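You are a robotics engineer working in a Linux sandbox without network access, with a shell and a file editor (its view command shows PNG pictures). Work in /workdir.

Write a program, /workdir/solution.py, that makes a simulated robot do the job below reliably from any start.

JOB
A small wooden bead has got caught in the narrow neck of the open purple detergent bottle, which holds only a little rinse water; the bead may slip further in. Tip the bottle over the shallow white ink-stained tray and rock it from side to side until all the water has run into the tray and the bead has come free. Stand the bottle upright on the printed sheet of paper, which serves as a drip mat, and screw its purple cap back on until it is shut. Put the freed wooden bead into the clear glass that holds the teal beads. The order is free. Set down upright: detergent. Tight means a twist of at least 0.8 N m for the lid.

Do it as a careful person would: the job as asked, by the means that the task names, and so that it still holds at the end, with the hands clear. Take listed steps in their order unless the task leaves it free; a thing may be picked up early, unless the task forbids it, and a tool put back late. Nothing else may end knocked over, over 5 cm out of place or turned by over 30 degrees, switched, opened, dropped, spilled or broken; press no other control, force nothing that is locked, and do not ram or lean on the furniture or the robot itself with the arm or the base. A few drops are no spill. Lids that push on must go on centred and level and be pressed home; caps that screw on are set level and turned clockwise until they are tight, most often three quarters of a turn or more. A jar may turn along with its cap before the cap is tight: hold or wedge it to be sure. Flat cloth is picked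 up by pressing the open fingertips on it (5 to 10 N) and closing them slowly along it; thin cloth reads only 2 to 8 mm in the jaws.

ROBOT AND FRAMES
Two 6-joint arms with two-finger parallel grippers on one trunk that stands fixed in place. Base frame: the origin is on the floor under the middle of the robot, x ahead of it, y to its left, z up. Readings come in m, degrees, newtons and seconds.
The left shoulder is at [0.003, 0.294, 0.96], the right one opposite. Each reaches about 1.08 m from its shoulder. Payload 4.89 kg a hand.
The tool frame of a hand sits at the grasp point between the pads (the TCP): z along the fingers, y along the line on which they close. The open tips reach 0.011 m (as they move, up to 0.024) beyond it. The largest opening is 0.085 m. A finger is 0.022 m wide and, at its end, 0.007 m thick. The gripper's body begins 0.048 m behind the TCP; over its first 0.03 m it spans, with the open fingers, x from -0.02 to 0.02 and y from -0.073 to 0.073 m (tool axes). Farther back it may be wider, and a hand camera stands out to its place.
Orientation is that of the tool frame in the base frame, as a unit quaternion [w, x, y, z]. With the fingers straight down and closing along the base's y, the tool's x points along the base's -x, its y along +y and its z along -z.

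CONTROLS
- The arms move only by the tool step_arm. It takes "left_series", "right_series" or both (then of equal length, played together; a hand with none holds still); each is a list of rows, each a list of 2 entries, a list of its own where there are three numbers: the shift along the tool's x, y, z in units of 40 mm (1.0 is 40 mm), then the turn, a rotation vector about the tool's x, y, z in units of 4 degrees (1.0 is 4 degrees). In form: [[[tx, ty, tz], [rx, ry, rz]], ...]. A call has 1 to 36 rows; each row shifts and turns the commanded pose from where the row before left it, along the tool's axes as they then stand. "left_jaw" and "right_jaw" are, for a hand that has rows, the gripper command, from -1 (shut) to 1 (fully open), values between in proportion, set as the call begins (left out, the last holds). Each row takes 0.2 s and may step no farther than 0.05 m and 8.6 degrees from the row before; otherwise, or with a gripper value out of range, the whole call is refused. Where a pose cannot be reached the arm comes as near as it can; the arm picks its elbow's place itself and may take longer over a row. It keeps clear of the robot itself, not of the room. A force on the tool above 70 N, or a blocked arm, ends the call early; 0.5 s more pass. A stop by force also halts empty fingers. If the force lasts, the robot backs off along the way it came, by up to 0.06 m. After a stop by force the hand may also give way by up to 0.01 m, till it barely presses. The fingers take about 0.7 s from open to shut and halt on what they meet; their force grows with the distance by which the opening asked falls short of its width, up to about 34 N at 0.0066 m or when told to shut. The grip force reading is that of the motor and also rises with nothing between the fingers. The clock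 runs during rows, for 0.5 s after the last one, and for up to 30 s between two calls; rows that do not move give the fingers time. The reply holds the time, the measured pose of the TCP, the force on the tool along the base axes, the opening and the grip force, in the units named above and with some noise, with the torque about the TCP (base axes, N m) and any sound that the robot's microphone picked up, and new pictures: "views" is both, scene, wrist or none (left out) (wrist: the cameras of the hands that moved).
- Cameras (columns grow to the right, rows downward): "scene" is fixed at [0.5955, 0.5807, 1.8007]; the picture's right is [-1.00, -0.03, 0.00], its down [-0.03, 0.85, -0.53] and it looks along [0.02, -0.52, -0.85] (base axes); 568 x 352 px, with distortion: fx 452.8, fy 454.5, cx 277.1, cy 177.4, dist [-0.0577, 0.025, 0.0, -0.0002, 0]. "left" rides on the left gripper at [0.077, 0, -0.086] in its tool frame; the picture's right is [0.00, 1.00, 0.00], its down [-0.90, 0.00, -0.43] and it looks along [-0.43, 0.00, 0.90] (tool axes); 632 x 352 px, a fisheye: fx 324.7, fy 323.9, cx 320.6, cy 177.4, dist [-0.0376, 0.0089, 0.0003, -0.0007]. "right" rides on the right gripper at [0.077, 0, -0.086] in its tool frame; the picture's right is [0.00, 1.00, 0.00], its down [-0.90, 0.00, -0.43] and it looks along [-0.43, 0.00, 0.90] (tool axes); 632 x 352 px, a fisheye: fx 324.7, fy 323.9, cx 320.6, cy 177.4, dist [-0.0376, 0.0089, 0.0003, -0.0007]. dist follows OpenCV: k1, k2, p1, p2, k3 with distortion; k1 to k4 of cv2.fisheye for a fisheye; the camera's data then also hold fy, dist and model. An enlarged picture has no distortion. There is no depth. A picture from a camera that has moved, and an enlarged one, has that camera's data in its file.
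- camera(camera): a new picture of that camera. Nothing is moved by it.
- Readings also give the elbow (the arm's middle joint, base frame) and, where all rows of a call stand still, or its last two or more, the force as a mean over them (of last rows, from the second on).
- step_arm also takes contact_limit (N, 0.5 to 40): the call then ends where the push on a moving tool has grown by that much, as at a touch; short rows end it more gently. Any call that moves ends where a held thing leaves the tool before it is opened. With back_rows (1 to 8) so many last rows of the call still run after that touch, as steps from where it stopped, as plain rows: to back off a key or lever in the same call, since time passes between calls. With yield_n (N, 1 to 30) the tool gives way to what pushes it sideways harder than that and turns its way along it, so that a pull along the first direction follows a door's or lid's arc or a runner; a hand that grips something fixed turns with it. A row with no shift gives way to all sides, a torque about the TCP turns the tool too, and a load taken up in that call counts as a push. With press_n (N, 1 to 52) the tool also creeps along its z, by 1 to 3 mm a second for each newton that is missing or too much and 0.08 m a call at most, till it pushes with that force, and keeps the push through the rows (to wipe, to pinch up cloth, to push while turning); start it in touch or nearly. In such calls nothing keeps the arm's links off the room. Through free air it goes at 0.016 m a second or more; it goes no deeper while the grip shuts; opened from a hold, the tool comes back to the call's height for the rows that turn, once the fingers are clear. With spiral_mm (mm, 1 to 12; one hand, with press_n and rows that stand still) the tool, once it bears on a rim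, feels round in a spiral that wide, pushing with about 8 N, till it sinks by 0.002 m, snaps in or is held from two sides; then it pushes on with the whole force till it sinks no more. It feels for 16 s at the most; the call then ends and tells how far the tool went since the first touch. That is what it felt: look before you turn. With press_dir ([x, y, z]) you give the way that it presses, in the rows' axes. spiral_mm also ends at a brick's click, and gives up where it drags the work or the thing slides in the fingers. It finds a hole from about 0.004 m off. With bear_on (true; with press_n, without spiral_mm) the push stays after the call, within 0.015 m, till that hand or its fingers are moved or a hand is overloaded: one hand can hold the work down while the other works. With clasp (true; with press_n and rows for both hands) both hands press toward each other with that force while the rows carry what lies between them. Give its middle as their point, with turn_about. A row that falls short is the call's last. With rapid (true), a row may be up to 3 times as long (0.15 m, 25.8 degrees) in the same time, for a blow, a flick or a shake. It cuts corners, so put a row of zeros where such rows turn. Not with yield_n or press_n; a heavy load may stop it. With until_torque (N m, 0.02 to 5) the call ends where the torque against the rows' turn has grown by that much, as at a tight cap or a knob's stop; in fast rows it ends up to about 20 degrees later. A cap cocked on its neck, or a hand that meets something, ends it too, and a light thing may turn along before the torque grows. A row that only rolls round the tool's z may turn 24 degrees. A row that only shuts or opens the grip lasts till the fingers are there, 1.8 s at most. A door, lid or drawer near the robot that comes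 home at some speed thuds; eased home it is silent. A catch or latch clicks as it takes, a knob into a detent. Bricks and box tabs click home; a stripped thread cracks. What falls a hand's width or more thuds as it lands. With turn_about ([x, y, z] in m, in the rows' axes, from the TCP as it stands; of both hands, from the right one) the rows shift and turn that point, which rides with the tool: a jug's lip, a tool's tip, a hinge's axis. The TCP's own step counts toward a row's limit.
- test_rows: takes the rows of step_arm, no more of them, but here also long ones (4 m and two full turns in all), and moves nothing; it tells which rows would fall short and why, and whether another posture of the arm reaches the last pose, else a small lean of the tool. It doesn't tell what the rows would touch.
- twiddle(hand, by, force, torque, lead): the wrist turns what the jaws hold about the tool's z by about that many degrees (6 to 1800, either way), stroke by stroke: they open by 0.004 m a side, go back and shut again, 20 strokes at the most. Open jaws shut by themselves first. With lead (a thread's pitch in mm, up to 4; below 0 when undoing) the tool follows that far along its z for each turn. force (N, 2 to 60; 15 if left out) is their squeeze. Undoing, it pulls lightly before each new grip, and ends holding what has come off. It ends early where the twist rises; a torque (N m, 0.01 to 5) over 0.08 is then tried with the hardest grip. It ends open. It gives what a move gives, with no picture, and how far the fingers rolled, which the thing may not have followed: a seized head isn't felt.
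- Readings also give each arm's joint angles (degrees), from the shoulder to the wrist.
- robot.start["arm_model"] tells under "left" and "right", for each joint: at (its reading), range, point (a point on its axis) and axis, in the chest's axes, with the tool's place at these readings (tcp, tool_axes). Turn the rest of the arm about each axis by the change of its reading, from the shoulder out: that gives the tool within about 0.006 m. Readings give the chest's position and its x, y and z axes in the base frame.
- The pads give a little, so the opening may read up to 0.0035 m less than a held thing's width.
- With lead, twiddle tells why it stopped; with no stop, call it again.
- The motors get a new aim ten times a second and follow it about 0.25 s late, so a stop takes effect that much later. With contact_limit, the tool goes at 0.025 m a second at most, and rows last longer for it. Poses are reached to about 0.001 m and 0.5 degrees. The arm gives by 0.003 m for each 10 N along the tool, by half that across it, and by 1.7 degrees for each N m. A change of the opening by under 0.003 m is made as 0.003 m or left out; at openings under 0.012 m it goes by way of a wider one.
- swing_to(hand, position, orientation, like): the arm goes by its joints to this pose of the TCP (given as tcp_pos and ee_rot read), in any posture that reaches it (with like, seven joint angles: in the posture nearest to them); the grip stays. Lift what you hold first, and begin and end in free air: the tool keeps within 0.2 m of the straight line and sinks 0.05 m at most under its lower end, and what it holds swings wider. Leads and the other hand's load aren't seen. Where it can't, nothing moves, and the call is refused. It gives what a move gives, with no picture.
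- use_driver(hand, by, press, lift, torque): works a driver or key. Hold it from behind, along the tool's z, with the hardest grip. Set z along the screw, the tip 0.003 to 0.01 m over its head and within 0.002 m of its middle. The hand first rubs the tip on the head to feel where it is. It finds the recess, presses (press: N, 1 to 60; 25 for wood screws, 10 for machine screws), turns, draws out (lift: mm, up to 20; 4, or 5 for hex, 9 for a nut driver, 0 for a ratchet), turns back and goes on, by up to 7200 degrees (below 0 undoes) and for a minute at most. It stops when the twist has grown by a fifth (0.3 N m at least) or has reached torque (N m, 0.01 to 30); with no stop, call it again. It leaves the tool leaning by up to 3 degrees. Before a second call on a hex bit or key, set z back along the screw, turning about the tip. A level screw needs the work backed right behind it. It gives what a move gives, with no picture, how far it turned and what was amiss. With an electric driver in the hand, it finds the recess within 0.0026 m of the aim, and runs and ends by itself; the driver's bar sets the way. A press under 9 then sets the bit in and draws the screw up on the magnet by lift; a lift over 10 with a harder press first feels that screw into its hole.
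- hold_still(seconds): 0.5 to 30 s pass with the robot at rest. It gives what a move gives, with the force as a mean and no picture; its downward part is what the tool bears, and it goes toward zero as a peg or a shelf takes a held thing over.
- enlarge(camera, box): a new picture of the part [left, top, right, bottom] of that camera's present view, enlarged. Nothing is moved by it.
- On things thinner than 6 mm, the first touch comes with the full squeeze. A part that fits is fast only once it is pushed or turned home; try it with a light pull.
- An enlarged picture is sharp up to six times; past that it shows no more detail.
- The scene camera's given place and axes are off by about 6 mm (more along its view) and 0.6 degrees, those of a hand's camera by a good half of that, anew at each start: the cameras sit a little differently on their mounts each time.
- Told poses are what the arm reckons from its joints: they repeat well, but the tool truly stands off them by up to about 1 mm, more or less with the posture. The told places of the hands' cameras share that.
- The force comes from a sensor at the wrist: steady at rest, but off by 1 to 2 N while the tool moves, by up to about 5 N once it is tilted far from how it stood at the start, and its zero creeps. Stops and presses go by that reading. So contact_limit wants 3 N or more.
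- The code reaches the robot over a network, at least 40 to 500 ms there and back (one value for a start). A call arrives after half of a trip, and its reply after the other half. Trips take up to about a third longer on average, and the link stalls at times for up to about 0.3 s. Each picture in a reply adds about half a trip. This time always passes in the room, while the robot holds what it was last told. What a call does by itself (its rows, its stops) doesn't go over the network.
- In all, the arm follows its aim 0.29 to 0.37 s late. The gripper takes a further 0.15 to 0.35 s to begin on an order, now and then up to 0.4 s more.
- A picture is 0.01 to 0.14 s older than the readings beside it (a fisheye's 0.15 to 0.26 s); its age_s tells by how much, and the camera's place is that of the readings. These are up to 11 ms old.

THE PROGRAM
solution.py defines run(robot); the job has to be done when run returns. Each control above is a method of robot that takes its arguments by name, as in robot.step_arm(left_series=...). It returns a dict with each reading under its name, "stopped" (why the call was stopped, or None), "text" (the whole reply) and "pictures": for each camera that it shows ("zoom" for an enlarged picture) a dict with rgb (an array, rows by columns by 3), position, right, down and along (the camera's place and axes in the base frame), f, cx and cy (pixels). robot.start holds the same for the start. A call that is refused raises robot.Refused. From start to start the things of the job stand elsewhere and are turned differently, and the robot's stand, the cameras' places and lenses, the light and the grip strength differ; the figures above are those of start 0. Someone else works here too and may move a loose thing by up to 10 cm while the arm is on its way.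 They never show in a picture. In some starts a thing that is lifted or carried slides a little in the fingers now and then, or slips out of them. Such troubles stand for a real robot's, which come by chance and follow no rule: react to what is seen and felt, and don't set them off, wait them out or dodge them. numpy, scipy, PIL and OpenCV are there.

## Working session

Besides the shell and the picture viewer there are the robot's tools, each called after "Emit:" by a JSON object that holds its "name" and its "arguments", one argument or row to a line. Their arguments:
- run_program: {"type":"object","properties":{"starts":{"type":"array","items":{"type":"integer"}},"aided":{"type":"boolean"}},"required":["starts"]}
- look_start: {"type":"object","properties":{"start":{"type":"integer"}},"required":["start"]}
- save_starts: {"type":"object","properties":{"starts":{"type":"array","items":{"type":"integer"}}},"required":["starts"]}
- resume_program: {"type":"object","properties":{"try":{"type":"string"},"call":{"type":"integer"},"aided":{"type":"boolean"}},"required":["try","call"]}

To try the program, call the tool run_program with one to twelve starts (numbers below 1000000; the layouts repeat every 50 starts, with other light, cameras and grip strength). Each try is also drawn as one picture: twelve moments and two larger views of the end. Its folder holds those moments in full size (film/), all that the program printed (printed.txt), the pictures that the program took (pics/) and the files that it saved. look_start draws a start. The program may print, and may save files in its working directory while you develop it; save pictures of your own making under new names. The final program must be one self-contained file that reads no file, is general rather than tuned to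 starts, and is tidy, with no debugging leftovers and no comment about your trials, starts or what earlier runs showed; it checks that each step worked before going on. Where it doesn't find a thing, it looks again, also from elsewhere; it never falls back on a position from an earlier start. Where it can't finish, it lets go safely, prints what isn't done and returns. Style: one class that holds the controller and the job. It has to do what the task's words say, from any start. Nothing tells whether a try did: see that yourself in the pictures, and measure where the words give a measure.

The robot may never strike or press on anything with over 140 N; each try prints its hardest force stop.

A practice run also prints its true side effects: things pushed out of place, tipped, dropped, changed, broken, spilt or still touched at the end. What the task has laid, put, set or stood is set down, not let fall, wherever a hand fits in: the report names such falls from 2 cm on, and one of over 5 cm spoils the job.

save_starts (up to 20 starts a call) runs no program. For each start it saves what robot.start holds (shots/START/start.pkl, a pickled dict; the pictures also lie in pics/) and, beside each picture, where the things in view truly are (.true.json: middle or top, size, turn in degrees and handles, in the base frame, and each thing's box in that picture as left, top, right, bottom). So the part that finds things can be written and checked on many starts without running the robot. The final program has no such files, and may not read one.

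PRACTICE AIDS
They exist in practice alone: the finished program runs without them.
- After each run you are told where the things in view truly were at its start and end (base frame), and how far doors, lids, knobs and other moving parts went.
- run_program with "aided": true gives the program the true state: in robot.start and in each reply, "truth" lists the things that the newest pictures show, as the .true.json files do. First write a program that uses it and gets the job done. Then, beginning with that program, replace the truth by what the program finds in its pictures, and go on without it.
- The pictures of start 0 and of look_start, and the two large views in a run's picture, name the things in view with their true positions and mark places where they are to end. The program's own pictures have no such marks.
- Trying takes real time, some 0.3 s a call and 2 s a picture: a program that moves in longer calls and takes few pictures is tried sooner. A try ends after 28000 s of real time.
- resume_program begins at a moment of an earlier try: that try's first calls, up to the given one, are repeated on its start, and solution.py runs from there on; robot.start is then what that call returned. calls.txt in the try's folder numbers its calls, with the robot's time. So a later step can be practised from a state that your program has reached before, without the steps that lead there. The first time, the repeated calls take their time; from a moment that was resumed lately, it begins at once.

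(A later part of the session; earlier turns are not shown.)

```bash
cd /workdir; cat src/a_geometry.py src/b_vision.py
```

```text
"""Empty the detergent bottle into the tray, cap it, stand it on the paper, and put the bead into the glass.

The right hand holds the bottle by its handle. The left hand turns the bottle by its neck where the handle
faces away, screws the cap on and moves the bead. Poses are 4 x 4 matrices; lengths are m, angles degrees.
"""
import contextlib

import cv2
import numpy as np
from scipy import ndimage, optimize
from scipy.spatial.transform import Rotation

# ---------------------------------------------------------------- sizes of the things

DESK_Z = 0.74
RIM_Z, RIM_R, SPOUT_Z = 0.25, 0.025, 0.283      # the bottle's rim, and the height at which its neck ends
HANDLE_X, HANDLE_Z, HANDLE_WIDTH = 0.07, 0.157, 0.024
NECK_WIDTH = 0.052
CAP_R, CAP_H, CAP_GRIP_Z, CAP_SHUT_Z = 0.029, 0.04, 0.026, 0.247
TRAY_HALF, TRAY_CORNER, TRAY_H, TRAY_FLOOR = (0.07, 0.05), 0.02, 0.016, 0.004
GLASS_R, GLASS_H, GLASS_FILL = 0.04, 0.092, 0.018
PAPER_HALF = (0.14, 0.108)
BEAD_R = 0.009
OPEN = 0.085

# Blocks with rounded upright edges in each thing's own frame: x0, x1, y0, y1, z0, z1, corner radius.
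# The desk's frame lies at its front left corner, x along the front edge; the bottle's x points to its handle.
BLOCKS = {
    'desk': [(0, 1.6, 0, 0.8, -0.1, 0, 0)],
    'furniture': [(0.395, 1.25, 0.397, 0.8, 0, 0.14, 0),        # monitor riser
                  (0.58, 1.25, 0.435, 0.8, 0, 0.16, 0),         # monitor foot
                  (0.305, 1.4, 0.513, 0.8, 0, 1.0, 0),          # monitor
                  (0.08, 0.295, 0.455, 0.8, 0, 0.1, 0),         # box
                  (1.08, 1.6, 0.2, 0.8, 0, 0.8, 0),             # lamp
                  (0.7, 1.6, -1.3, -0.5, -0.7, 0.25, 0),        # chair
                  (-1.4, -0.05, 0.165, 0.8, -0.1, 0.03, 0),     # side table
                  (-1.2, -0.52, 0.22, 0.58, 0, 0.36, 0),        # sewing machine
                  (-1.4, 1.6, 0.78, 0.9, 0, 1.5, 0)],           # wall
    'robot': [(-0.16, 0.16, -0.58, 0.58, 0, 0.8, 0), (-0.14, -0.05, -0.04, 0.04, 0.8, 2.0, 0)],
    'bottle': [(-0.083, 0.083, -0.046, 0.046, 0, 0.115, 0.03), (-0.083, 0.03, -0.046, 0.046, 0, 0.225, 0.03),
               (0, 0.08, -0.013, 0.013, 0, 0.22, 0.01), (-0.03, 0.03, -0.03, 0.03, 0, 0.292, 0.03)],
    'cap': [(-CAP_R, CAP_R, -CAP_R, CAP_R, 0, CAP_H, CAP_R)],
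    'tray': [(-TRAY_HALF[0], TRAY_HALF[0], -TRAY_HALF[1], TRAY_HALF[1], 0, TRAY_H, TRAY_CORNER)],
    'glass': [(-GLASS_R, GLASS_R, -GLASS_R, GLASS_R, 0, GLASS_H, GLASS_R)],
}

# ---------------------------------------------------------------- poses


def shifted(x=0.0, y=0.0, z=0.0):
    offset = np.stack(np.broadcast_arrays(x, y, z), -1)
    pose = np.tile(np.eye(4), offset.shape[:-1] + (1, 1))
    pose[..., :3, 3] = offset
    return pose


def turned(axis, degrees):
    angle = np.radians(degrees)
    i, j = {'x': (1, 2), 'y': (2, 0), 'z': (0, 1)}[axis]
    pose = np.tile(np.eye(4), np.shape(angle) + (1, 1))
    pose[..., i, i] = pose[..., j, j] = np.cos(angle)
    pose[..., j, i], pose[..., i, j] = np.sin(angle), -np.sin(angle)
    return pose


def standing(x, y, yaw=0.0, lift=0.0):
    """Pose of a thing that stands on the desk, or hangs upright above it."""
    return shifted(x, y, DESK_Z + lift) @ turned('z', yaw)


def pointing(heading, pitch):
    """Tool orientation: the fingers point along heading, pitched down, with the camera above or beyond them."""
    return turned('z', heading) @ turned('y', np.add(pitch, 90)) @ turned('z', 180)


def apply(pose, points):
    return np.asarray(points, float) @ np.swapaxes(pose[..., :3, :3], -1, -2) + pose[..., None, :3, 3]


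def place(pose):
    return pose[..., :3, 3]


def yaw_of(pose):
    return np.degrees(np.arctan2(pose[..., 1, 0], pose[..., 0, 0]))


def wrapped(degrees):
    return (degrees + 180) % 360 - 180


def unit(vector):
    return vector / np.linalg.norm(vector, axis=-1, keepdims=True)


def grid(*axes):
    """All combinations of the given values, as one flat array for each axis."""
    return [values.ravel() for values in np.meshgrid(*axes, indexing='ij')]


def between(first, last, share):
    """Poses on the straight way from first to last."""
    share = np.asarray(share)[..., None]
    turn = Rotation.from_matrix(first[:3, :3].T @ last[:3, :3]).as_rotvec()
    poses = shifted(*(place(first) + share * (place(last) - place(first))).T)
    poses[..., :3, :3] = first[:3, :3] @ Rotation.from_rotvec(share * turn).as_matrix()
    return poses


def steps_of(path):
    """Shift (m) and rotation vector (degrees) from each pose to the next, in the axes of the former."""
    steps = np.linalg.inv(path[:-1]) @ path[1:]
    return place(steps), Rotation.from_matrix(steps[:, :3, :3]).as_rotvec(degrees=True)


def oval(x0, x1, half_y, z, power=2.0, count=24):
    """Points on a level superellipse."""
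    angle = np.linspace(0, 2 * np.pi, count, endpoint=False)
    x, y = (np.sign(wave) * np.abs(wave) ** (2 / power) for wave in (np.cos(angle), np.sin(angle)))
    return np.stack([(x0 + x1) / 2 + x * (x1 - x0) / 2, y * half_y, np.full(count, z)], 1)


def circle(radius, z, count=24):
    return oval(-radius, radius, radius, z, count=count)


def beside(blocks, points):
    """Signed level distance from each point to each block."""
    x0, x1, y0, y1, _, _, corner = np.transpose(blocks)
    x = np.abs(points[..., 0, None] - (x0 + x1) / 2) - (x1 - x0) / 2 + corner
    y = np.abs(points[..., 1, None] - (y0 + y1) / 2) - (y1 - y0) / 2 + corner
    return np.hypot(np.maximum(x, 0), np.maximum(y, 0)) + np.minimum(np.maximum(x, y), 0) - corner


def distance_to(blocks, points):
    """Signed distance from each point to the nearest of some blocks."""
    z0, z1 = np.transpose(blocks)[4:6]
    side, z = beside(blocks, points), np.abs(points[..., 2, None] - (z0 + z1) / 2) - (z1 - z0) / 2
    return (np.hypot(np.maximum(side, 0), np.maximum(z, 0)) + np.minimum(np.maximum(side, z), 0)).min(-1)


def lift_over(blocks, centres, radii):
    """How far each ball has to rise to lie on top of the blocks below it."""
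    square = radii[:, None] ** 2 - np.maximum(beside(blocks, centres), 0) ** 2
    lift = np.transpose(blocks)[5] + np.sqrt(np.maximum(square, 0)) - centres[..., 2, None]
    return np.where(square > 0, lift, -np.inf).max(-1)


# Points on the skin of the things that are carried.
SKINS = {
    'bottle': np.concatenate(
        [oval(-0.083, 0.083, 0.046, z, 3.5, 16) for z in (0, 0.05, 0.1)]
        + [oval(-0.083, 0.03, 0.046, z, 3.5, 12) for z in (0.145, 0.19)]
        + [circle(0.035, 0.224, 8), circle(0.028, 0.255, 8), circle(0.028, SPOUT_Z, 12), [(0.078, 0, 0.21)]]),
    'cap': circle(CAP_R, 0, 8),
    'bead': np.zeros((1, 3)),
}

# ---------------------------------------------------------------- the arms (the left mirrors the right)

OTHER = {'left': 'right', 'right': 'left'}
MIRROR = {'left': np.diag([1.0, -1, 1, 1]), 'right': np.eye(4)}
SHOULDER = np.array([0.06, -0.42, 0.96])
UPPER_ARM, FOREARM, WRIST_SIDE, WRIST_OUT, TOOL_LENGTH = 0.425, 0.392, 0.134, 0.1, 0.242
JOINT_LOW = np.array([-168, -93, 9, -65, -160, -174.5])
JOINT_HIGH = np.array([168, 110, 163, 272, 160, 174.5])
WRIST_SIGN = {'left': 1, 'right': -1}       # the right wrist works folded up, which keeps it off the desk
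CAMERA = np.array([[0, -0.9026, -0.4305, 0.077], [1, 0, 0, 0], [0, -0.4305, 0.9026, -0.086], [0, 0, 0, 1]])

# Balls (x, y, z, radius) that cover the links, in the frames of the upper arm, forearm, wrist and tool.
LINK_BALLS = [np.array(balls) for balls in (
    [(0, 0, 0, 0.08)] + [(0, 0.138, z, 0.072) for z in np.linspace(0, UPPER_ARM, 6)],
    [(0, 0.03, 0, 0.07)] + [(0, 0.007, z, 0.052) for z in np.linspace(0.07, FOREARM, 6)],
    [(0, -0.15, 0, 0.052), (0, -0.07, 0, 0.047), (-0.018, 0, 0, 0.052), (0.04, 0, 0, 0.047)],
    [(0, 0, -0.26, 0.052), (0, 0, -0.21, 0.048), (0, 0, -0.165, 0.046), (0, 0, -0.12, 0.044),
     (0.075, -0.016, -0.095, 0.028), (0.075, 0.016, -0.095, 0.028), (-0.04, 0, -0.09, 0.028)])]
LONG_LINKS, BEFORE_HAND, BEFORE_FINGERS = 14, 20, 25        # counts of balls from the shoulder on


def link_frames(hand, joints):
    """Frames of the upper arm, forearm, wrist and tool."""
    q = np.moveaxis(joints, -1, 0)
    upper = shifted(*SHOULDER) @ turned('z', q[0]) @ turned('y', q[1])
    fore = upper @ shifted(z=UPPER_ARM) @ turned('y', q[2])
    wrist = fore @ shifted(0, WRIST_SIDE, FOREARM) @ turned('y', -q[3])
    tool = wrist @ shifted(WRIST_OUT) @ turned('x', -q[4] - 90) @ turned('z', q[5] + 180) @ shifted(z=TOOL_LENGTH)
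    return [MIRROR[hand] @ frame for frame in (upper, fore, wrist, tool @ MIRROR[hand])]


def joints_for(hand, pose):
    """Joint angles that put the tool at pose; NaN where it is out of reach."""
    pose = MIRROR[hand] @ pose @ MIRROR[hand]
    tool_x, tool_z = pose[..., :3, 0], pose[..., :3, 2]
    wrist = place(pose) - TOOL_LENGTH * tool_z - SHOULDER
    with np.errstate(invalid='ignore', divide='ignore'):
        q1 = np.arctan2(wrist[..., 1], wrist[..., 0]) - np.arcsin(WRIST_SIDE / np.hypot(wrist[..., 0], wrist[..., 1]))
        ahead = np.stack([np.cos(q1), np.sin(q1), 0 * q1], -1)
        aside = np.cross([0, 0, 1], ahead)
        q5 = WRIST_SIGN[hand] * np.arccos(np.clip((tool_z * aside).sum(-1), -1, 1))
        out = np.cross(tool_z, aside) / np.sin(q5)[..., None]
        joint = wrist - WRIST_OUT * out
        reach, height = (joint * ahead).sum(-1), joint[..., 2]
        q3 = np.arccos((reach ** 2 + height ** 2 - UPPER_ARM ** 2 - FOREARM ** 2) / (2 * UPPER_ARM * FOREARM))
        q2 = np.arctan2(reach, height) - np.arctan2(FOREARM * np.sin(q3), UPPER_ARM + FOREARM * np.cos(q3))
        q4 = (q2 + q3 - np.arctan2(-out[..., 2], (out * ahead).sum(-1)) + 1.3) % (2 * np.pi) - 1.3
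        q6 = np.arctan2(-(np.cross(out, tool_x) * tool_z).sum(-1), -(out * tool_x).sum(-1))
    return np.degrees(np.stack([q1, q2, q3, q4, q5, q6], -1))


def allowed(joints, spare=4):
    """Whether the joints stay by spare degrees within their ranges and away from a stretched wrist."""
    return ((joints > JOINT_LOW + spare) & (joints < JOINT_HIGH - spare)).all(-1) & (np.abs(joints[..., 4]) > 15 + spare)


def finger_balls(opening):
    side = [(0, opening / 2 + 0.003, 0.006, 0.013), (0, opening / 2 + 0.012, -0.022, 0.018),
            (0, 0.042 + 0.12 * opening, -0.055, 0.024)]
    return np.concatenate([side, np.multiply(side, (1, -1, 1, 1)), [(0, 0, -0.08, 0.038)]])


def arm_balls(hand, joints, opening):
    """Centres and radii of the balls that cover an arm, from the shoulder to the fingers."""
    frames = link_frames(hand, joints)
    groups = list(zip(frames, LINK_BALLS)) + [(frames[3], finger_balls(opening))]
    return (np.concatenate([apply(frame, balls[:, :3]) for frame, balls in groups], -2),
            np.concatenate([balls[:, 3] for _, balls in groups]))


def gaps(centres, radii, other_centres, other_radii):
    """For each ball, the gap to the nearest of the other balls."""
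    square = ((centres ** 2).sum(-1)[..., None] + (other_centres ** 2).sum(-1)[..., None, :]
              - 2 * centres @ np.swapaxes(other_centres, -1, -2))
    return (np.sqrt(np.maximum(square, 0)) - other_radii).min(-1) - radii


# ---------------------------------------------------------------- pictures


def lens(picture, angle):
    """How far from the middle of a fisheye picture a ray shows, in focal lengths."""
    return angle * np.polyval([*picture['dist'][::-1], 1], angle ** 2)


def rays_through(picture, rows, columns):
    x, y = (columns - picture['cx']) / picture['f'], (rows - picture['cy']) / picture['fy']
    aside, angles = np.hypot(x, y) + 1e-9, np.linspace(0, 1.6, 400)
    angle = np.interp(aside, lens(picture, angles), angles)
    return np.stack([x * np.sin(angle) / aside, y * np.sin(angle) / aside, np.cos(angle)], -1) @ picture['axes']


def tone_at(picture, tone, points):
    """One of a picture's tones where the points show in it; NaN outside the picture."""
    x, y, z = np.moveaxis((points - picture['position']) @ picture['axes'].T, -1, 0)
    aside = np.hypot(x, y) + 1e-9
    scale = lens(picture, np.minimum(np.arctan2(aside, z), 1.6)) / aside
    pixels = [picture['cy'] + picture['fy'] * y * scale, picture['cx'] + picture['f'] * x * scale]
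    return ndimage.map_coordinates(picture[tone], pixels, order=1, cval=np.nan)


def prepared(picture):
    """Adds to a picture its tones (logarithms of colour ratios) and the rays along the outline of what is purple."""
    picture = dict(picture, axes=np.array([picture[key] for key in ('right', 'down', 'along')]))
    smooth = cv2.GaussianBlur(picture['rgb'].astype(np.float32), (0, 0), 0.8)
    red, green, blue = np.moveaxis(np.log(smooth + 6), -1, 0)
    light, warm, pink = np.log(smooth.mean(-1) + 6), red - blue, (red + blue) / 2 - green
    purple = ndimage.binary_opening((pink > 0.25) & (blue - green > 0.4) & (blue > 3.4))
    other = ((light > 4.3) & (pink < 0.12)) | ((warm > 0.4) & (red > 3.8))
    unclear = ndimage.binary_dilation(purple | (light < 3.9), iterations=2)
    outline = np.nonzero(ndimage.binary_dilation(purple) & ~ndimage.binary_erosion(purple, border_value=1))
    tan = np.maximum(warm, np.percentile(warm[light >= np.percentile(light, 70)], 30) + 0.12)
    ink = cv2.GaussianBlur(cv2.morphologyEx(light, cv2.MORPH_BLACKHAT, np.ones((7, 7), np.uint8)), (0, 0), 2)
    warm, pink, ink = np.where(unclear, np.nan, [warm, pink, ink])
    return dict(picture, light=light, red=red, teal=green - red, tan=tan, warm=warm, pink=pink, ink=ink,
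                purple=purple.astype(np.float32) - other,
                rays=rays_through(picture, *outline), sharp=ndimage.binary_dilation(other, iterations=3)[outline])


# ---------------------------------------------------------------- things told by the contrast along their edges

LEVERS = {'desk': 0.6, 'paper': 0.12, 'tray': 0.06}      # a turn of 1 radian moves their edges about so far


def rim_of(half, corner, z, count):
    """Points round a rounded rectangle, and the outward direction at each."""
    toward = oval(-half[0], half[0], half[1], 0, 2.0, count)
    toward /= np.abs(toward[:, :2] / half).max(1, keepdims=True)
    core = np.clip(toward, [corner - half[0], corner - half[1], 0], [half[0] - corner, half[1] - corner, 0])
    outward = unit(toward - core)
    return core + corner * outward + (0, 0, z), outward


def contrasts(name, gap):
    """Pairs of points on a thing: (tone, full contrast, points that have more of it, points that have less)."""
    if name == 'fingers':
        corners = np.array([(-0.011, 0, -0.024), (-0.011, 0, 0.0105), (0.011, 0, 0.0105), (0.011, 0.0065, 0.0105),
                            (0.011, 0.0065, 0.003)]) + (0, OPEN / 2, 0)
        edge = np.concatenate([np.linspace(a, b, 8)[1:-1] for a, b in zip(corners, corners[1:])])
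        outward = gap / 3 * np.repeat([(-0.7, -0.7, 0), (0, -0.8, 0.6), (0.5, 0, 0.8), (0.4, 0.9, 0)], 6, 0)
        return [('red', 0.8, (edge + outward) * side, (edge - outward) * side) for side in ((1, 1, 1), (1, -1, 1))]
    if name == 'desk':
        edge = np.array([(x, 0, 0) for x in np.linspace(0.05, 0.9, 24)] + [(0, y, 0) for y in np.linspace(0.05, 0.5, 24)])
        inward = np.repeat([(0, gap, 0), (gap, 0, 0)], 24, 0)
        return [('light', 0.5, edge + inward, edge - inward)]
    if name == 'tray':
        edge, outward = rim_of(TRAY_HALF, TRAY_CORNER, TRAY_H, 28)
        pairs = [('warm', 0.06, edge - (0.001 + gap) * outward, edge + gap * outward)]
        rim = edge - 0.002 * outward
        return pairs + [('light', 0.1, rim, rim + side * outward) for side in (-0.004, 0.004) if gap < 0.005]
    if name == 'paper':
        edge, outward = rim_of(PAPER_HALF, 0.005, 0, 48)
        text, blank = rim_of((0.054, 0.08), 0.005, 0, 24)
        text += (0.055, 0.008, 0)
        return [('pink', 0.02, edge - (gap + 0.003) * outward, edge + (gap + 0.003) * outward),
                ('ink', 0.01, text - (gap + 0.006) * blank, text + (gap + 0.008) * blank)]
    if name == 'glass':
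        rim = circle(GLASS_R - 0.001, GLASS_H)
        return [('teal', 0.2, circle(0.019, 0.014), circle(0.036 + gap, 0.014)),
                *[('light', 0.2, circle(GLASS_R - 0.001 + side, GLASS_H), rim) for side in (-0.005, 0.005)]]
    inner, outer = circle(max(BEAD_R - 0.0005 - gap, 0.002), 0, 16), circle(BEAD_R + 0.0005 + gap, 0, 16)
    return [('tan', 0.2, inner, outer), ('warm', 0.3, inner, outer)]


def contrast_scores(name, pictures, poses, gap):
    """For each picture and pose, from -1 to 1, how well the thing's contrasts show."""
    scores = [[np.nan_to_num(np.tanh((tone_at(picture, tone, apply(poses, more))
                                      - tone_at(picture, tone, apply(poses, less))) / full)).mean(-1)
               for picture in pictures] for tone, full, more, less in contrasts(name, gap)]
    return np.min(scores, 0) if name in ('fingers', 'paper') else np.mean(scores, 0)


def match(name, pictures, poses, step):
    """The pose at which a thing's contrasts show best, and its score; the search starts from poses a step apart."""
    thirds = np.array([-1, 0, 1]) / 3
    x, y, z, yaw = grid(thirds, thirds, thirds if name == 'fingers' else [0],
                        np.degrees(thirds / LEVERS[name]) if name in LEVERS else [0])
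    while True:
        scores = contrast_scores(name, pictures, poses, max(step, 0.0015)).sum(0)
        poses = poses[np.argsort(-scores)[:int(step * 20000)]]
        if step < 0.001:
            return poses[0], contrast_scores(name, pictures, poses[0], 0.003).max()
        poses = (poses[:, None] @ shifted(x * step, y * step, z * step) @ turned('z', yaw * step)).reshape(-1, 4, 4)
        step /= 3


# ---------------------------------------------------------------- purple things, told by their outline

# Level sections of the bottle (z, x0, x1, half width, power of the superellipse), and its handle's middle line.
BOTTLE_SECTIONS = np.array([(0, -0.08, 0.081, 0.045, 2.8), (0.191, -0.08, 0.081, 0.045, 3),
                            (0.207, -0.063, 0.05, 0.039, 2.7), (0.212, -0.053, 0.033, 0.036, 2.7),
                            (0.226, -0.0335, 0.0335, 0.0345, 2.5), (0.237, -0.026, 0.026, 0.0265, 2)])
HANDLE_LINE = np.array([(0.0675, 0, 0.105), (0.0665, 0, 0.192), (0.0585, 0, 0.2035), (0.03, 0, 0.213)])
HEIGHTS = {'bottle': RIM_Z, 'cap': CAP_H}
INSIDES = {'bottle': np.concatenate([oval(-0.075, 0.015, 0.038, z, count=6) for z in (0.11, 0.15, 0.19)] + [
    [(x, 0, z) for x in (-0.075, 0.075) for z in (0.004, 0.05, 0.1)], HANDLE_LINE, circle(0.025, 0.225, 4)]),
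    'cap': np.concatenate([circle(CAP_R - 0.006, z, 8) for z in (0.006, CAP_H - 0.006)])}
# How far a fit may shift a thing along, and turn it about, x, y and z: of the room, or of the tool that holds it.
ON_DESK = {'bottle': (0.05, 0.05, 0, 0, 0, 30), 'cap': (0.05, 0.05, 0, 0, 0, 0)}
IN_HAND = {'bottle': (0.008, 0.001, 0.008, 8, 8, 4), 'cap': (0.006, 0.0005, 0.003, 1, 3, 0)}


import os
DARK_WEIGHT = float(os.environ.get('DW', 0))


def depth(name, points):
    """About how far points lie outside the visible skin of the bottle or the cap; negative inside."""
    x, y, z = np.moveaxis(points, -1, 0)
    ends = np.maximum(-z, z - HEIGHTS[name])
    if name == 'cap':
        side = np.hypot(x, y) - CAP_R
        return np.maximum(np.maximum(side, ends), 0.707 * (side + z - CAP_H + 0.004))
    x0, x1, half, power = (np.interp(z, BOTTLE_SECTIONS[:, 0], column) for column in BOTTLE_SECTIONS.T[1:])
    off = x - (x0 + x1) / 2
    side = np.hypot(off, y) * (1 - (np.abs(2 * off / (x1 - x0)) ** power + np.abs(y / half) ** power + 1e-12) ** (-1 / power))
    notch = np.minimum(x - 0.0225, np.minimum(z - 0.1115, 0.21 - z))
    result = np.maximum(np.maximum(side, ends), notch)
    for start, way in zip(HANDLE_LINE, np.diff(HANDLE_LINE, axis=0)):
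        share = np.clip((points - start) @ way / (way @ way), 0, 1)
        result = np.minimum(result, np.linalg.norm(points - start - share[..., None] * way, axis=-1) - 0.011)
    return result


def passing(name, pose, eyes, rays):
    """In a thing's frame: where each ray comes nearest to it or goes deepest, and where it first meets it."""
    eyes, rays = apply(np.linalg.inv(pose), eyes), rays @ pose[:3, :3]
    each = np.arange(len(rays))
    middle = eyes + rays * (((0, 0, HEIGHTS[name] / 2) - eyes) * rays).sum(1, keepdims=True)
    points = middle[:, None] + rays[:, None] * np.linspace(-1, 1, 41)[:, None] * (HEIGHTS[name] / 2 + 0.025)
    depths = depth(name, points)
    first = points[each, (depths <= np.maximum(depths.min(1, keepdims=True), 0)).argmax(1)]
    points = points[each, depths.argmin(1), None] + rays[:, None] * np.linspace(-0.005, 0.005, 11)[:, None]
    return points[each, depth(name, points).argmin(1)], first


def outline_near(name, pose, pictures, others, reach, count):
    """Eyes, rays and sharpness of the purple outline within reach of a thing, without that of the other things."""
    parts = []
    for picture in pictures:
        rays, sharp = picture['rays'], picture['sharp']
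        eyes = np.broadcast_to(picture['position'], rays.shape)
        ahead = rays @ (place(pose @ shifted(z=HEIGHTS[name] / 2)) - picture['position']) > 0
        keep = ahead & (depth(name, passing(name, pose, eyes, rays)[0]) < reach)
        for other, other_pose in others.items():
            keep &= depth(other, passing(other, other_pose, eyes, rays)[0]) > 0.005
        chosen = np.flatnonzero(keep)[::keep.sum() // count | 1]
        parts.append((eyes[chosen], rays[chosen], sharp[chosen]))
    return [np.concatenate(part) for part in zip(*parts)]


def misses(name, pose, outline):
    """Where and by how much the rays of an outline pass a thing (below 0: go through it), and which of them count.

    A ray that borders on something dark, on the label or on the mouth only has to hit the thing; the others graze it.
    """
    eyes, rays, sharp = outline
    points, first = passing(name, pose, eyes, rays)
    mouth = (np.hypot(*first.T[:2]) < 0.0235) & (first[:, 2] > 0.24)
    label = (np.abs(first - (0, 0, 0.046)) < (0.072, 1, 0.042)).all(1) & (name == 'bottle')
    miss = depth(name, points)
    return points, miss, (sharp & ~mouth & ~label) | (miss > 0)


def fit_outline(name, pose, tool, outline, widths=(0.016, 0.008, 0.004, 0.002)):
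    """Moves a thing on the desk, or in the tool, till it fits an outline; tells its pose and the share that agrees."""
    pivot = np.linalg.inv(pose) @ (standing(*place(pose)[:2]) if tool is None else tool)
    freedom = (ON_DESK if tool is None else IN_HAND)[name]
    freedom, moved = np.concatenate([freedom[:3], np.radians(freedom[3:])]) + 1e-6, np.zeros(6)
    for width in np.repeat(widths, 3):
        points, miss, counts = misses(name, pose, outline)
        slope = depth(name, points[:, None] + 0.002 * np.eye(3)) - depth(name, points[:, None] - 0.002 * np.eye(3))
        along = outline[1] @ pose[:3, :3]
        normal = unit(slope - along * (slope * along).sum(1, keepdims=True) + 1e-9) @ pivot[:3, :3]
        change = np.concatenate([normal, np.cross(apply(np.linalg.inv(pivot), points), normal)], 1)
        weighted = change.T * np.where(counts, 1, DARK_WEIGHT) / (1 + (miss / width) ** 2) ** 2 / (4 * width) ** 2
        step = np.linalg.solve(weighted @ change + np.diag(freedom ** -2), weighted @ miss - moved / freedom ** 2)
        move = shifted(*step[:3])
        move[:3, :3] = Rotation.from_rotvec(step[3:]).as_matrix()
        pose, moved = pose @ pivot @ move @ np.linalg.inv(pivot), moved + step
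    grazes = np.abs(miss) < 0.003
    return pose, grazes.sum() / max((counts | grazes).sum(), 0.6 * len(miss), 30)


def likeliest(name, pictures, guesses, others):
    """The few among many guesses at a thing's pose that lie nearest to the outline in the pictures."""
    outline = outline_near(name, guesses[0], pictures, others, 0.2, 50)
    distances = [np.minimum(np.abs(miss), np.where(counts, 0.012, 0.008)).sum()
                 for _, miss, counts in (misses(name, guess, outline) for guess in guesses)]
    return guesses[np.argsort(distances)[:4]]


def purple_scores(name, pictures, poses, others):
    """For each picture and pose, from -1 to 1, how purple the thing's place is; 0 where another explains it."""
    scores = np.array([np.nan_to_num(tone_at(picture, 'purple', apply(poses, INSIDES[name]))).mean(-1)
                       for picture in pictures])
    for picture, row in zip(pictures, scores):
        for other, other_pose in others.items():
            rays = unit(place(poses[row > 0] @ shifted(z=HEIGHTS[name] / 2)) - picture['position'])
            eyes = np.broadcast_to(picture['position'], rays.shape)
            row[row > 0] *= depth(other, passing(other, other_pose, eyes, rays)[0]) > 0.005
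    return scores


def fit_purple(name, pictures, guesses, others, tool=None):
    """The pose of the bottle or the cap that fits best, starting from some guesses, and its score."""
    outline = outline_near(name, guesses[0], pictures, others, 0.04 if tool is None else 0.15, 200)
    pose, _ = max((fit_outline(name, guess, tool, outline) for guess in guesses), key=lambda fit: fit[1])
    outline = outline_near(name, pose, pictures, others, 0.025 if tool is None else 0.15, 400)
    return fit_outline(name, pose, tool, outline, (0.004, 0.002))
```

```bash
cd /workdir; cat src/c_control.py
```

```text
# ---------------------------------------------------------------- the controller and the job

STILL = [[0, 0, 0], [0, 0, 0]]
STANDOFF = 0.09
CARRY_LIFT = 0.02
BEAD_OPENING = 0.03
FINGERTIPS = np.transpose(grid((-0.011, 0.011), (-0.0215, 0.0215), [0.0228]))       # their corners, opened for the bead
HANDLE_GRIP = shifted(HANDLE_X, 0, HANDLE_Z) @ pointing(180, 5)     # the tool in the bottle's frame
SURVEY = {'left': shifted(0.44, 0.12, 1.25) @ pointing(45, 52),
          'right': shifted(0.55, -0.35, 1.17) @ pointing(28, 28)}
PARK = {'left': shifted(0.42, 0.36, 1.15) @ pointing(180, 90), 'right': SURVEY['right']}
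CAP_GRIPS = shifted(z=CAP_GRIP_Z) @ pointing(np.arange(0, 360, 15), 90)
ABOVE_NECK = shifted(z=SPOUT_Z + 0.06) @ pointing(0, 90)
WOUND_BACK, TIGHT = 165, 1.0        # the last joint's angle at which screwing begins, and the twist (N m) that ends it
FAR = shifted(z=10)
BEAD_ROLL, POUR_ROLL, ROCK_SWING = 112, 167, 8
ROLLS = np.linspace(0, POUR_ROLL, 31)

# For each thing: the step of the search over the desk, the turns that are tried, and the score that shows it is there.
SEARCHES = {'bottle': (0.02, np.arange(0, 360, 45), 0.42), 'cap': (0.01, [0], 0.5),
            'tray': (0.01, np.arange(0, 180, 10), 0.38), 'paper': (0.018, np.arange(0, 360, 9), 0.4),
            'glass': (0.006, [0], 0.5), 'bead': (0.005, [0], 0.6)}
NEARBY, ANYWHERE = 0.13, 1.3


class Job:
    def __init__(self, robot):
        self.robot = robot
        self.now = robot.start
        self.at = {'robot': np.eye(4)}                  # where the things that stand were last seen
        self.held = {'left': None, 'right': None}       # name of the held thing, and the tool's pose in its frame
        self.mounts = dict.fromkeys(OTHER, (0.5, place(CAMERA) @ CAMERA[:3, :3]))       # score, offset from the TCP
        self.capped = False
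        self.random = np.random.default_rng(0)

    # ------------------------------------------------------------ readings and moves

    def call(self, control, **arguments):
        try:
            reply = getattr(self.robot, control)(**arguments)
        except self.robot.Refused as refusal:
            raise RuntimeError(f'{control} was refused ({refusal})') from refusal
        if 'left_tcp_pos' in reply:
            self.now = reply
        return reply

    def tool(self, hand):
        pose = shifted(*self.now[hand + '_tcp_pos'])
        pose[:3, :3] = Rotation.from_quat(np.roll(self.now[hand + '_ee_rot'], -1)).as_matrix()
        return pose

    def joints(self, hand):
        return np.delete(self.now[hand + '_joint angles'], 2)

    def opening(self, hand):
        return self.now[hand + '_grip_width']

    def holds(self, hand):
        return self.opening(hand) > 0.01

    def held_pose(self, hand):
        return self.tool(hand) @ np.linalg.inv(self.held[hand][1])

    def pose_of(self, name):
        """Where a thing is, be it held or standing; None if that is not known."""
        for hand, held in self.held.items():
            if held and held[0] == name:
                return self.held_pose(hand)
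        if name == 'cap' and self.capped:
            return self.pose_of('bottle') @ shifted(z=CAP_SHUT_Z)
        return self.at.get(name)

    def play(self, hand, rows, **options):
        """Runs rows; tells why they were stopped, or None."""
        return self.call('step_arm', **{hand + '_series': rows}, **options)['stopped']

    def set_jaws(self, hand, opening):
        self.play(hand, [STILL] * 5, **{hand + '_jaw': 2 * opening / OPEN - 1})

    def follow(self, hand, path, pace=1.0, **options):
        """Runs along a path of tool poses, easing in and out; tells why it was stopped, or None."""
        path = np.concatenate([[self.tool(hand)], path])
        shifts, turns = steps_of(path)
        effort = np.maximum(np.linalg.norm(shifts, axis=1) / 0.04, np.linalg.norm(turns, axis=1) / 7.5) / pace
        done = np.concatenate([[0], np.cumsum(effort + 1e-9)])
        calls = int(np.ceil(1.5 * done[-1] / 34))
        time = np.linspace(0, 1, max(2, int(np.ceil(1.5 * done[-1] / calls))) + 1)[1:]
        for part in range(calls):
            index = np.interp((part + time ** 2 * (3 - 2 * time)) / calls * done[-1], done, np.arange(len(done)))
            whole = np.minimum(index.astype(int), len(path) - 2)
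            aims = [between(path[i], path[i + 1], share) for i, share in zip(whole, index - whole)]
            shifts, turns = steps_of(np.array([self.tool(hand), *aims]))
            rows = [[(shift / 0.04).tolist(), (turn / 4).tolist()] for shift, turn in zip(shifts, turns)]
            stopped = self.play(hand, rows + [STILL], **options)
            if stopped:
                return stopped
            if np.linalg.norm(place(self.tool(hand)) - place(aims[-1])) > 0.012:
                return 'fell short'
        return None

    def move(self, hand, path, pace=1.0, **options):
        stopped = self.follow(hand, path, pace, **options)
        if stopped:
            raise RuntimeError(f'the {hand} arm was stopped ({stopped})')

    def touch_down(self, hand, depth, force=4.0):
        """Lowers the hand slowly by depth at most; tells whether it met something."""
        rows = [[(self.tool(hand)[2, :3] * -0.002 / 0.04).tolist(), [0, 0, 0]]] * min(36, int(np.ceil(depth / 0.002)))
        return bool(self.play(hand, rows, contact_limit=force))

    # ------------------------------------------------------------ planning

    def room_around(self, hand, centres, radii, ignore=(), things=None, other=None):
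        """Gap from each ball to the things, and to the other arm in the postures given (else as it stands)."""
        room = np.ones(centres.shape[:-1])
        for name, pose in {**self.at, **(things or {})}.items():
            if name in BLOCKS and name not in ignore:
                room = np.minimum(room, distance_to(BLOCKS[name], apply(np.linalg.inv(pose), centres)) - radii)
        other = self.joints(OTHER[hand])[None] if other is None else other
        if len(other):
            held = self.held[OTHER[hand]]
            far, far_radii = self.body(OTHER[hand], other, OPEN, held if held and held[0] not in ignore else None)
            room = np.minimum(room, gaps(centres, radii, far.reshape(-1, 3), np.tile(far_radii, len(other))))
        return room

    @staticmethod
    def body(hand, joints, opening, held):
        centres, radii = arm_balls(hand, joints, opening)
        if held:
            skin = apply(link_frames(hand, joints)[3] @ np.linalg.inv(held[1]), SKINS[held[0]])
            centres, radii = np.concatenate([centres, skin], -2), np.concatenate([radii, np.zeros(skin.shape[-2])])
        return centres, radii

    def room(self, hand, poses, touch=(), opening=None, held=None, spare=4, **world):
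        """The clearance of an arm at each tool pose, -1 out of reach. The fingers may meet the things in touch."""
        joints = joints_for(hand, poses)
        able = allowed(joints, spare)
        result = np.full(able.shape, -1.0)
        if able.any():
            held = self.held[hand] if held is None else held
            centres, radii = self.body(hand, joints[able], self.opening(hand) if opening is None else opening, held)
            own = (held[0],) if held else ()
            load = BEFORE_FINGERS + len(finger_balls(0))
            parts = [(slice(BEFORE_FINGERS), own), (slice(BEFORE_FINGERS, load), (*own, *touch)),
                     (slice(load, None), (*own, *touch, 'desk'))]
            rooms = [self.room_around(hand, centres[:, part], radii[part], ignore, **world) for part, ignore in parts]
            rooms.append(0.015 + gaps(centres[:, BEFORE_HAND:], radii[BEFORE_HAND:],
                                      centres[:, :LONG_LINKS], radii[:LONG_LINKS]))
            result[able] = np.concatenate(rooms, 1).min(1)
        return result

    def room_along(self, hand, path, spare, **terms):
        joints = joints_for(hand, path)
        if not allowed(joints, spare).all() or np.abs(np.diff(joints, axis=0)).max() > 30:
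            return np.full(len(path), -1.0)
        return self.room(hand, path, spare=spare, **terms)

    def route(self, hand, start, goal, poses_of, bend, margin=0.03, tries=150, **terms):
        """A clear path between two states: the straight one, else the shortest of some curved ones, else None."""
        ends = self.room(hand, poses_of(np.array([start, goal])), spare=0, **terms) - 0.003
        t = np.linspace(0, 1, 48)[:, None]
        needed = np.minimum(margin, np.minimum(ends[0] + 0.2 * t ** 2, ends[1] + 0.2 * (1 - t) ** 2))[:, 0]
        found = []
        for count in range(tries if ends[0] > -0.03 and ends[1] > 0 else 0):
            first, second = (bend() * min(1.0, count / 40) for _ in range(2))
            path = poses_of(start + t * (goal - start) + 3 * t * (1 - t) * ((1 - t) * first + t * second))
            if (self.room_along(hand, path, 0, **terms) >= needed).all():
                found.append(path)
                if count == 0 or len(found) == 4:
                    break
        return min(found, key=lambda path: np.linalg.norm(steps_of(path)[0], axis=1).sum(), default=None)

    def free_route(self, hand, goal):
        return self.route(hand, joints_for(hand, self.tool(hand)), joints_for(hand, goal),
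                          lambda joints: link_frames(hand, joints)[3],
                          lambda: self.random.normal((0, -25, 0, 0, 0, 0), (20, 20, 25, 25, 20, 30)), tries=300)

    def carry_route(self, hand, grip, start, goal, **terms):
        """A path that takes the bottle from one pose to another, upright one, as low as it can."""
        first = np.array([*place(start), *Rotation.from_matrix(start[:3, :3]).as_euler('ZYX', degrees=True)])
        last = np.array([*place(goal), first[3] + wrapped(yaw_of(goal) - first[3]), 0, 0])
        return self.route(
            hand, first, last,
            lambda s: shifted(*s.T[:3]) @ turned('z', s.T[3]) @ turned('y', s.T[4]) @ turned('x', s.T[5]) @ grip,
            lambda: self.random.uniform((-0.2, -0.2, 0, -40, 0, 0), (0.1, 0.2, 0.25, 40, 0, 0)),
            margin=0.02, tries=80, held=('bottle', grip), **terms)

    def go_to_any(self, hand, poses, cost=0.0):
        """Goes through free air to the cheapest of the poses that has a clear way; tells which."""
        travel = np.abs(joints_for(hand, poses) - self.joints(hand)) @ (1, 1, 1, 0.6, 0.6, 0.3)
        for index in np.argsort(cost + travel / 100)[:8]:
            path = self.free_route(hand, poses[index])
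            if path is not None:
                self.move(hand, path, 0.6 if self.held[hand] else 1.0)
                return index
        raise RuntimeError(f'the {hand} arm has no clear way')

    def park(self, hand):
        self.go_to_any(hand, PARK[hand][None])

    def approach_room(self, hand, grips, name, opening=OPEN, standoff=STANDOFF, **world):
        """Clearance for coming straight at each grip."""
        stations = [grips @ shifted(z=-standoff * share) for share in (0, 0.5, 1)]
        room = np.min([self.room(hand, poses, (name, 'desk'), opening, (), **world) for poses in stations], 0)
        return np.where(np.abs(joints_for(hand, stations[0]) - joints_for(hand, stations[2])).max(-1) < 60, room, -1)

    def bottle_spots(self):
        """Poses in which the bottle stands free on the desk with its handle in the right hand's reach."""
        along, depth, yaw = grid(np.arange(0.16, 1.0, 0.04), np.arange(0.08, 0.34, 0.04), np.arange(150, 290, 15))
        spots = standing(*place(self.at['desk'] @ shifted(along, depth)).T[:2], yaw)
        spots = spots[allowed(joints_for('right', spots @ HANDLE_GRIP))]
        skin = apply(spots, SKINS['bottle'])
        inside = apply(np.linalg.inv(self.at['desk']), skin)[..., 1].min(1)
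        room = np.min([inside, self.room_around('right', skin, 0, ('bottle', 'desk'), other=()).min(1),
                       self.approach_room('right', spots @ HANDLE_GRIP, 'bottle', other=(), things={'bottle': FAR})], 0)
        return spots[room > 0.025], room[room > 0.025]

    # ------------------------------------------------------------ looking

    def look(self, *hands):
        """New pictures from the hands' cameras, whose places are checked against the open fingers that they show."""
        pictures = []
        for hand in hands:
            picture = prepared(self.call('camera', camera=hand)['pictures'][hand])
            if self.opening(hand) > OPEN - 0.001:
                guesses = self.tool(hand) @ shifted(*grid(*[np.linspace(-0.009, 0.009, 7)] * 3))
                fingers, score = match('fingers', [picture], guesses, 0.003)
                if score > self.mounts[hand][0]:
                    self.mounts[hand] = score, picture['axes'] @ (picture['position'] - place(fingers))
            pictures.append(dict(picture, position=place(self.tool(hand)) + self.mounts[hand][1] @ picture['axes']))
        return pictures

    def other_purple(self, name):
        return {other: self.pose_of(other) for other in HEIGHTS if other != name and self.pose_of(other) is not None}

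    def inside(self, name, poses):
        """Whether poses lie over the inside of the tray or the glass."""
        return beside(BLOCKS[name], place(np.linalg.inv(self.at[name]) @ poses))[..., 0] < 0

    def sighting(self, name, pictures, reach):
        """The pose on the desk, within reach of a thing's last place, at which it shows best; and its score."""
        step, turns, _ = SEARCHES[name]
        offsets = step * np.arange(-np.ceil(reach / step), np.ceil(reach / step) + 1)
        x, y, _ = place(self.at.get(name, self.at['desk']))
        poses = standing(*grid(x + offsets, y + offsets))
        on_desk = place(np.linalg.inv(self.at['desk']) @ poses)[:, :2]
        poses = poses[((on_desk > 0.03) & (on_desk < (1.15, 0.45))).all(1)]
        if not len(poses):
            return None, 0
        if name == 'bead':
            poses[:, 2, 3] += BEAD_R + TRAY_FLOOR * self.inside('tray', poses) + GLASS_FILL * self.inside('glass', poses)
        poses = poses @ turned('z', turns)[:, None]
        if name not in HEIGHTS:
            return match(name, pictures, poses.reshape(-1, 4, 4), step)
        others = self.other_purple(name)
        scores = np.array([purple_scores(name, pictures, alike, others).sum(0) for alike in poses])
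        guesses = poses[np.arange(len(turns)), scores.argmax(1)][np.argsort(-scores.max(1))]
        if name == 'bottle' and name in self.at:
            guesses = [*guesses, self.at[name]]
        return fit_purple(name, pictures, guesses, others) if scores.max() > 0.3 else (None, 0)

    def locate(self, name, pictures, reach=NEARBY):
        """Notes where a thing stands; tells whether the pictures show it."""
        pose, score = self.sighting(name, pictures, reach)
        if score > SEARCHES[name][2]:
            self.at[name] = pose
        return score > SEARCHES[name][2]

    def has_moved(self, name, pictures):
        """Whether a thing clearly shows at another place than before, which is then noted."""
        pose, score = self.sighting(name, pictures, NEARBY)
        moved = (score > SEARCHES[name][2] and np.linalg.norm(place(pose) - place(self.at[name])) > 0.015
                 and (name in HEIGHTS or score > self.sighting(name, pictures, 0.001)[1] + 0.1))
        if moved:
            self.at[name] = pose
        return moved

    def look_round(self, pictures):
        """Keeps up with the small things on the desk, which the arms have to go round."""
        for name in ('tray', 'glass', 'cap'):
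            if name in self.at:
                self.has_moved(name, pictures)

    def check_grip(self, hand, pictures, stands=False):
        """Notes how the held thing lies in the fingers now; tells whether the pictures show that."""
        name, grip = self.held[hand]
        pose, tool, others = self.held_pose(hand), self.tool(hand), self.other_purple(name)
        if stands:
            pose, score = fit_purple(name, pictures, [standing(*place(pose)[:2], yaw_of(pose))], others)
        else:
            pose, score = fit_purple(name, pictures, [pose], others, tool)
        if score < float(os.environ.get('TH', 0.55)) and hand == 'right':
            pitch, along, twist = grid(np.arange(-36, 37, 12), np.arange(-0.045, 0.05, 0.015), np.arange(-45, 46, 15))
            slid = tool @ turned('y', pitch) @ shifted(along) @ turned('x', twist) @ np.linalg.inv(HANDLE_GRIP)
            pose, score = max((pose, score), fit_purple(name, pictures, likeliest(name, pictures, slid, others), others, tool),
                              key=lambda fit: fit[1])
        if score > SEARCHES[name][2]:
            self.held[hand] = name, np.linalg.inv(pose) @ tool
        return score > SEARCHES[name][2]

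    def view(self, name, target, distance, pitch, other=None, then=None, away=False):
        """Puts the left camera where it sees target, clear of the right arm's postures; with away, somewhere new."""
        heading, steep, roll, far = grid(np.arange(0, 360, 30), (45, 60, 75, 88), (0, 90, 180, 270), (1.0, 1.25))
        eyes = shifted(*target) @ pointing(heading, steep) @ shifted(z=-distance * far) @ turned('z', roll)
        poses = eyes @ turned('x', -10) @ np.linalg.inv(CAMERA)
        sight = target + (place(eyes) - target)[:, None] * np.linspace(0.15, 1, 9)[:, None]
        free = self.room_around('left', sight, 0, (name, 'desk'), other=other if then is None else then).min(1)
        cost = 100 * np.maximum(0.07 - free, 0) + np.abs(steep - pitch) / 15 + 4 * (far - 1)
        if away:
            near = np.linalg.norm(place(eyes) - place(self.tool('left') @ CAMERA), axis=1) < 0.4 * distance
            cost += 10 * near + self.random.uniform(0, 2, len(cost))
        clear = np.minimum(self.room('left', poses), self.room('left', poses, other=other)) > 0.045
        if not clear.any():
            raise RuntimeError(f'no view of the {name}')
        self.go_to_any('left', poses[clear], cost[clear])

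    def search(self, name, distance, pitch, **postures):
        """Gets a good view of a thing with the left camera, trying other sides and the whole desk if need be."""
        misses = 0 if name in self.at else 2
        for _ in range(10):
            if misses < 2:
                target, far = place(self.at[name] @ shifted(z=HEIGHTS.get(name, 0) / 2)), distance
            else:
                target, far = place(self.at['desk'] @ shifted(0.8 - 0.3 * ((misses - 2) % 3), 0.2)), max(distance, 0.45)
            self.view(name, target, far, pitch, away=misses > 0, **postures)
            pictures = self.look('left')
            if not self.locate(name, pictures, ANYWHERE if misses else NEARBY):
                misses += 1
            elif misses > 1 or np.linalg.norm((place(self.at[name]) - target)[:2]) > 0.08:
                misses = 0
            else:
                return pictures
        raise RuntimeError(f'the {name} is nowhere to be seen')
```

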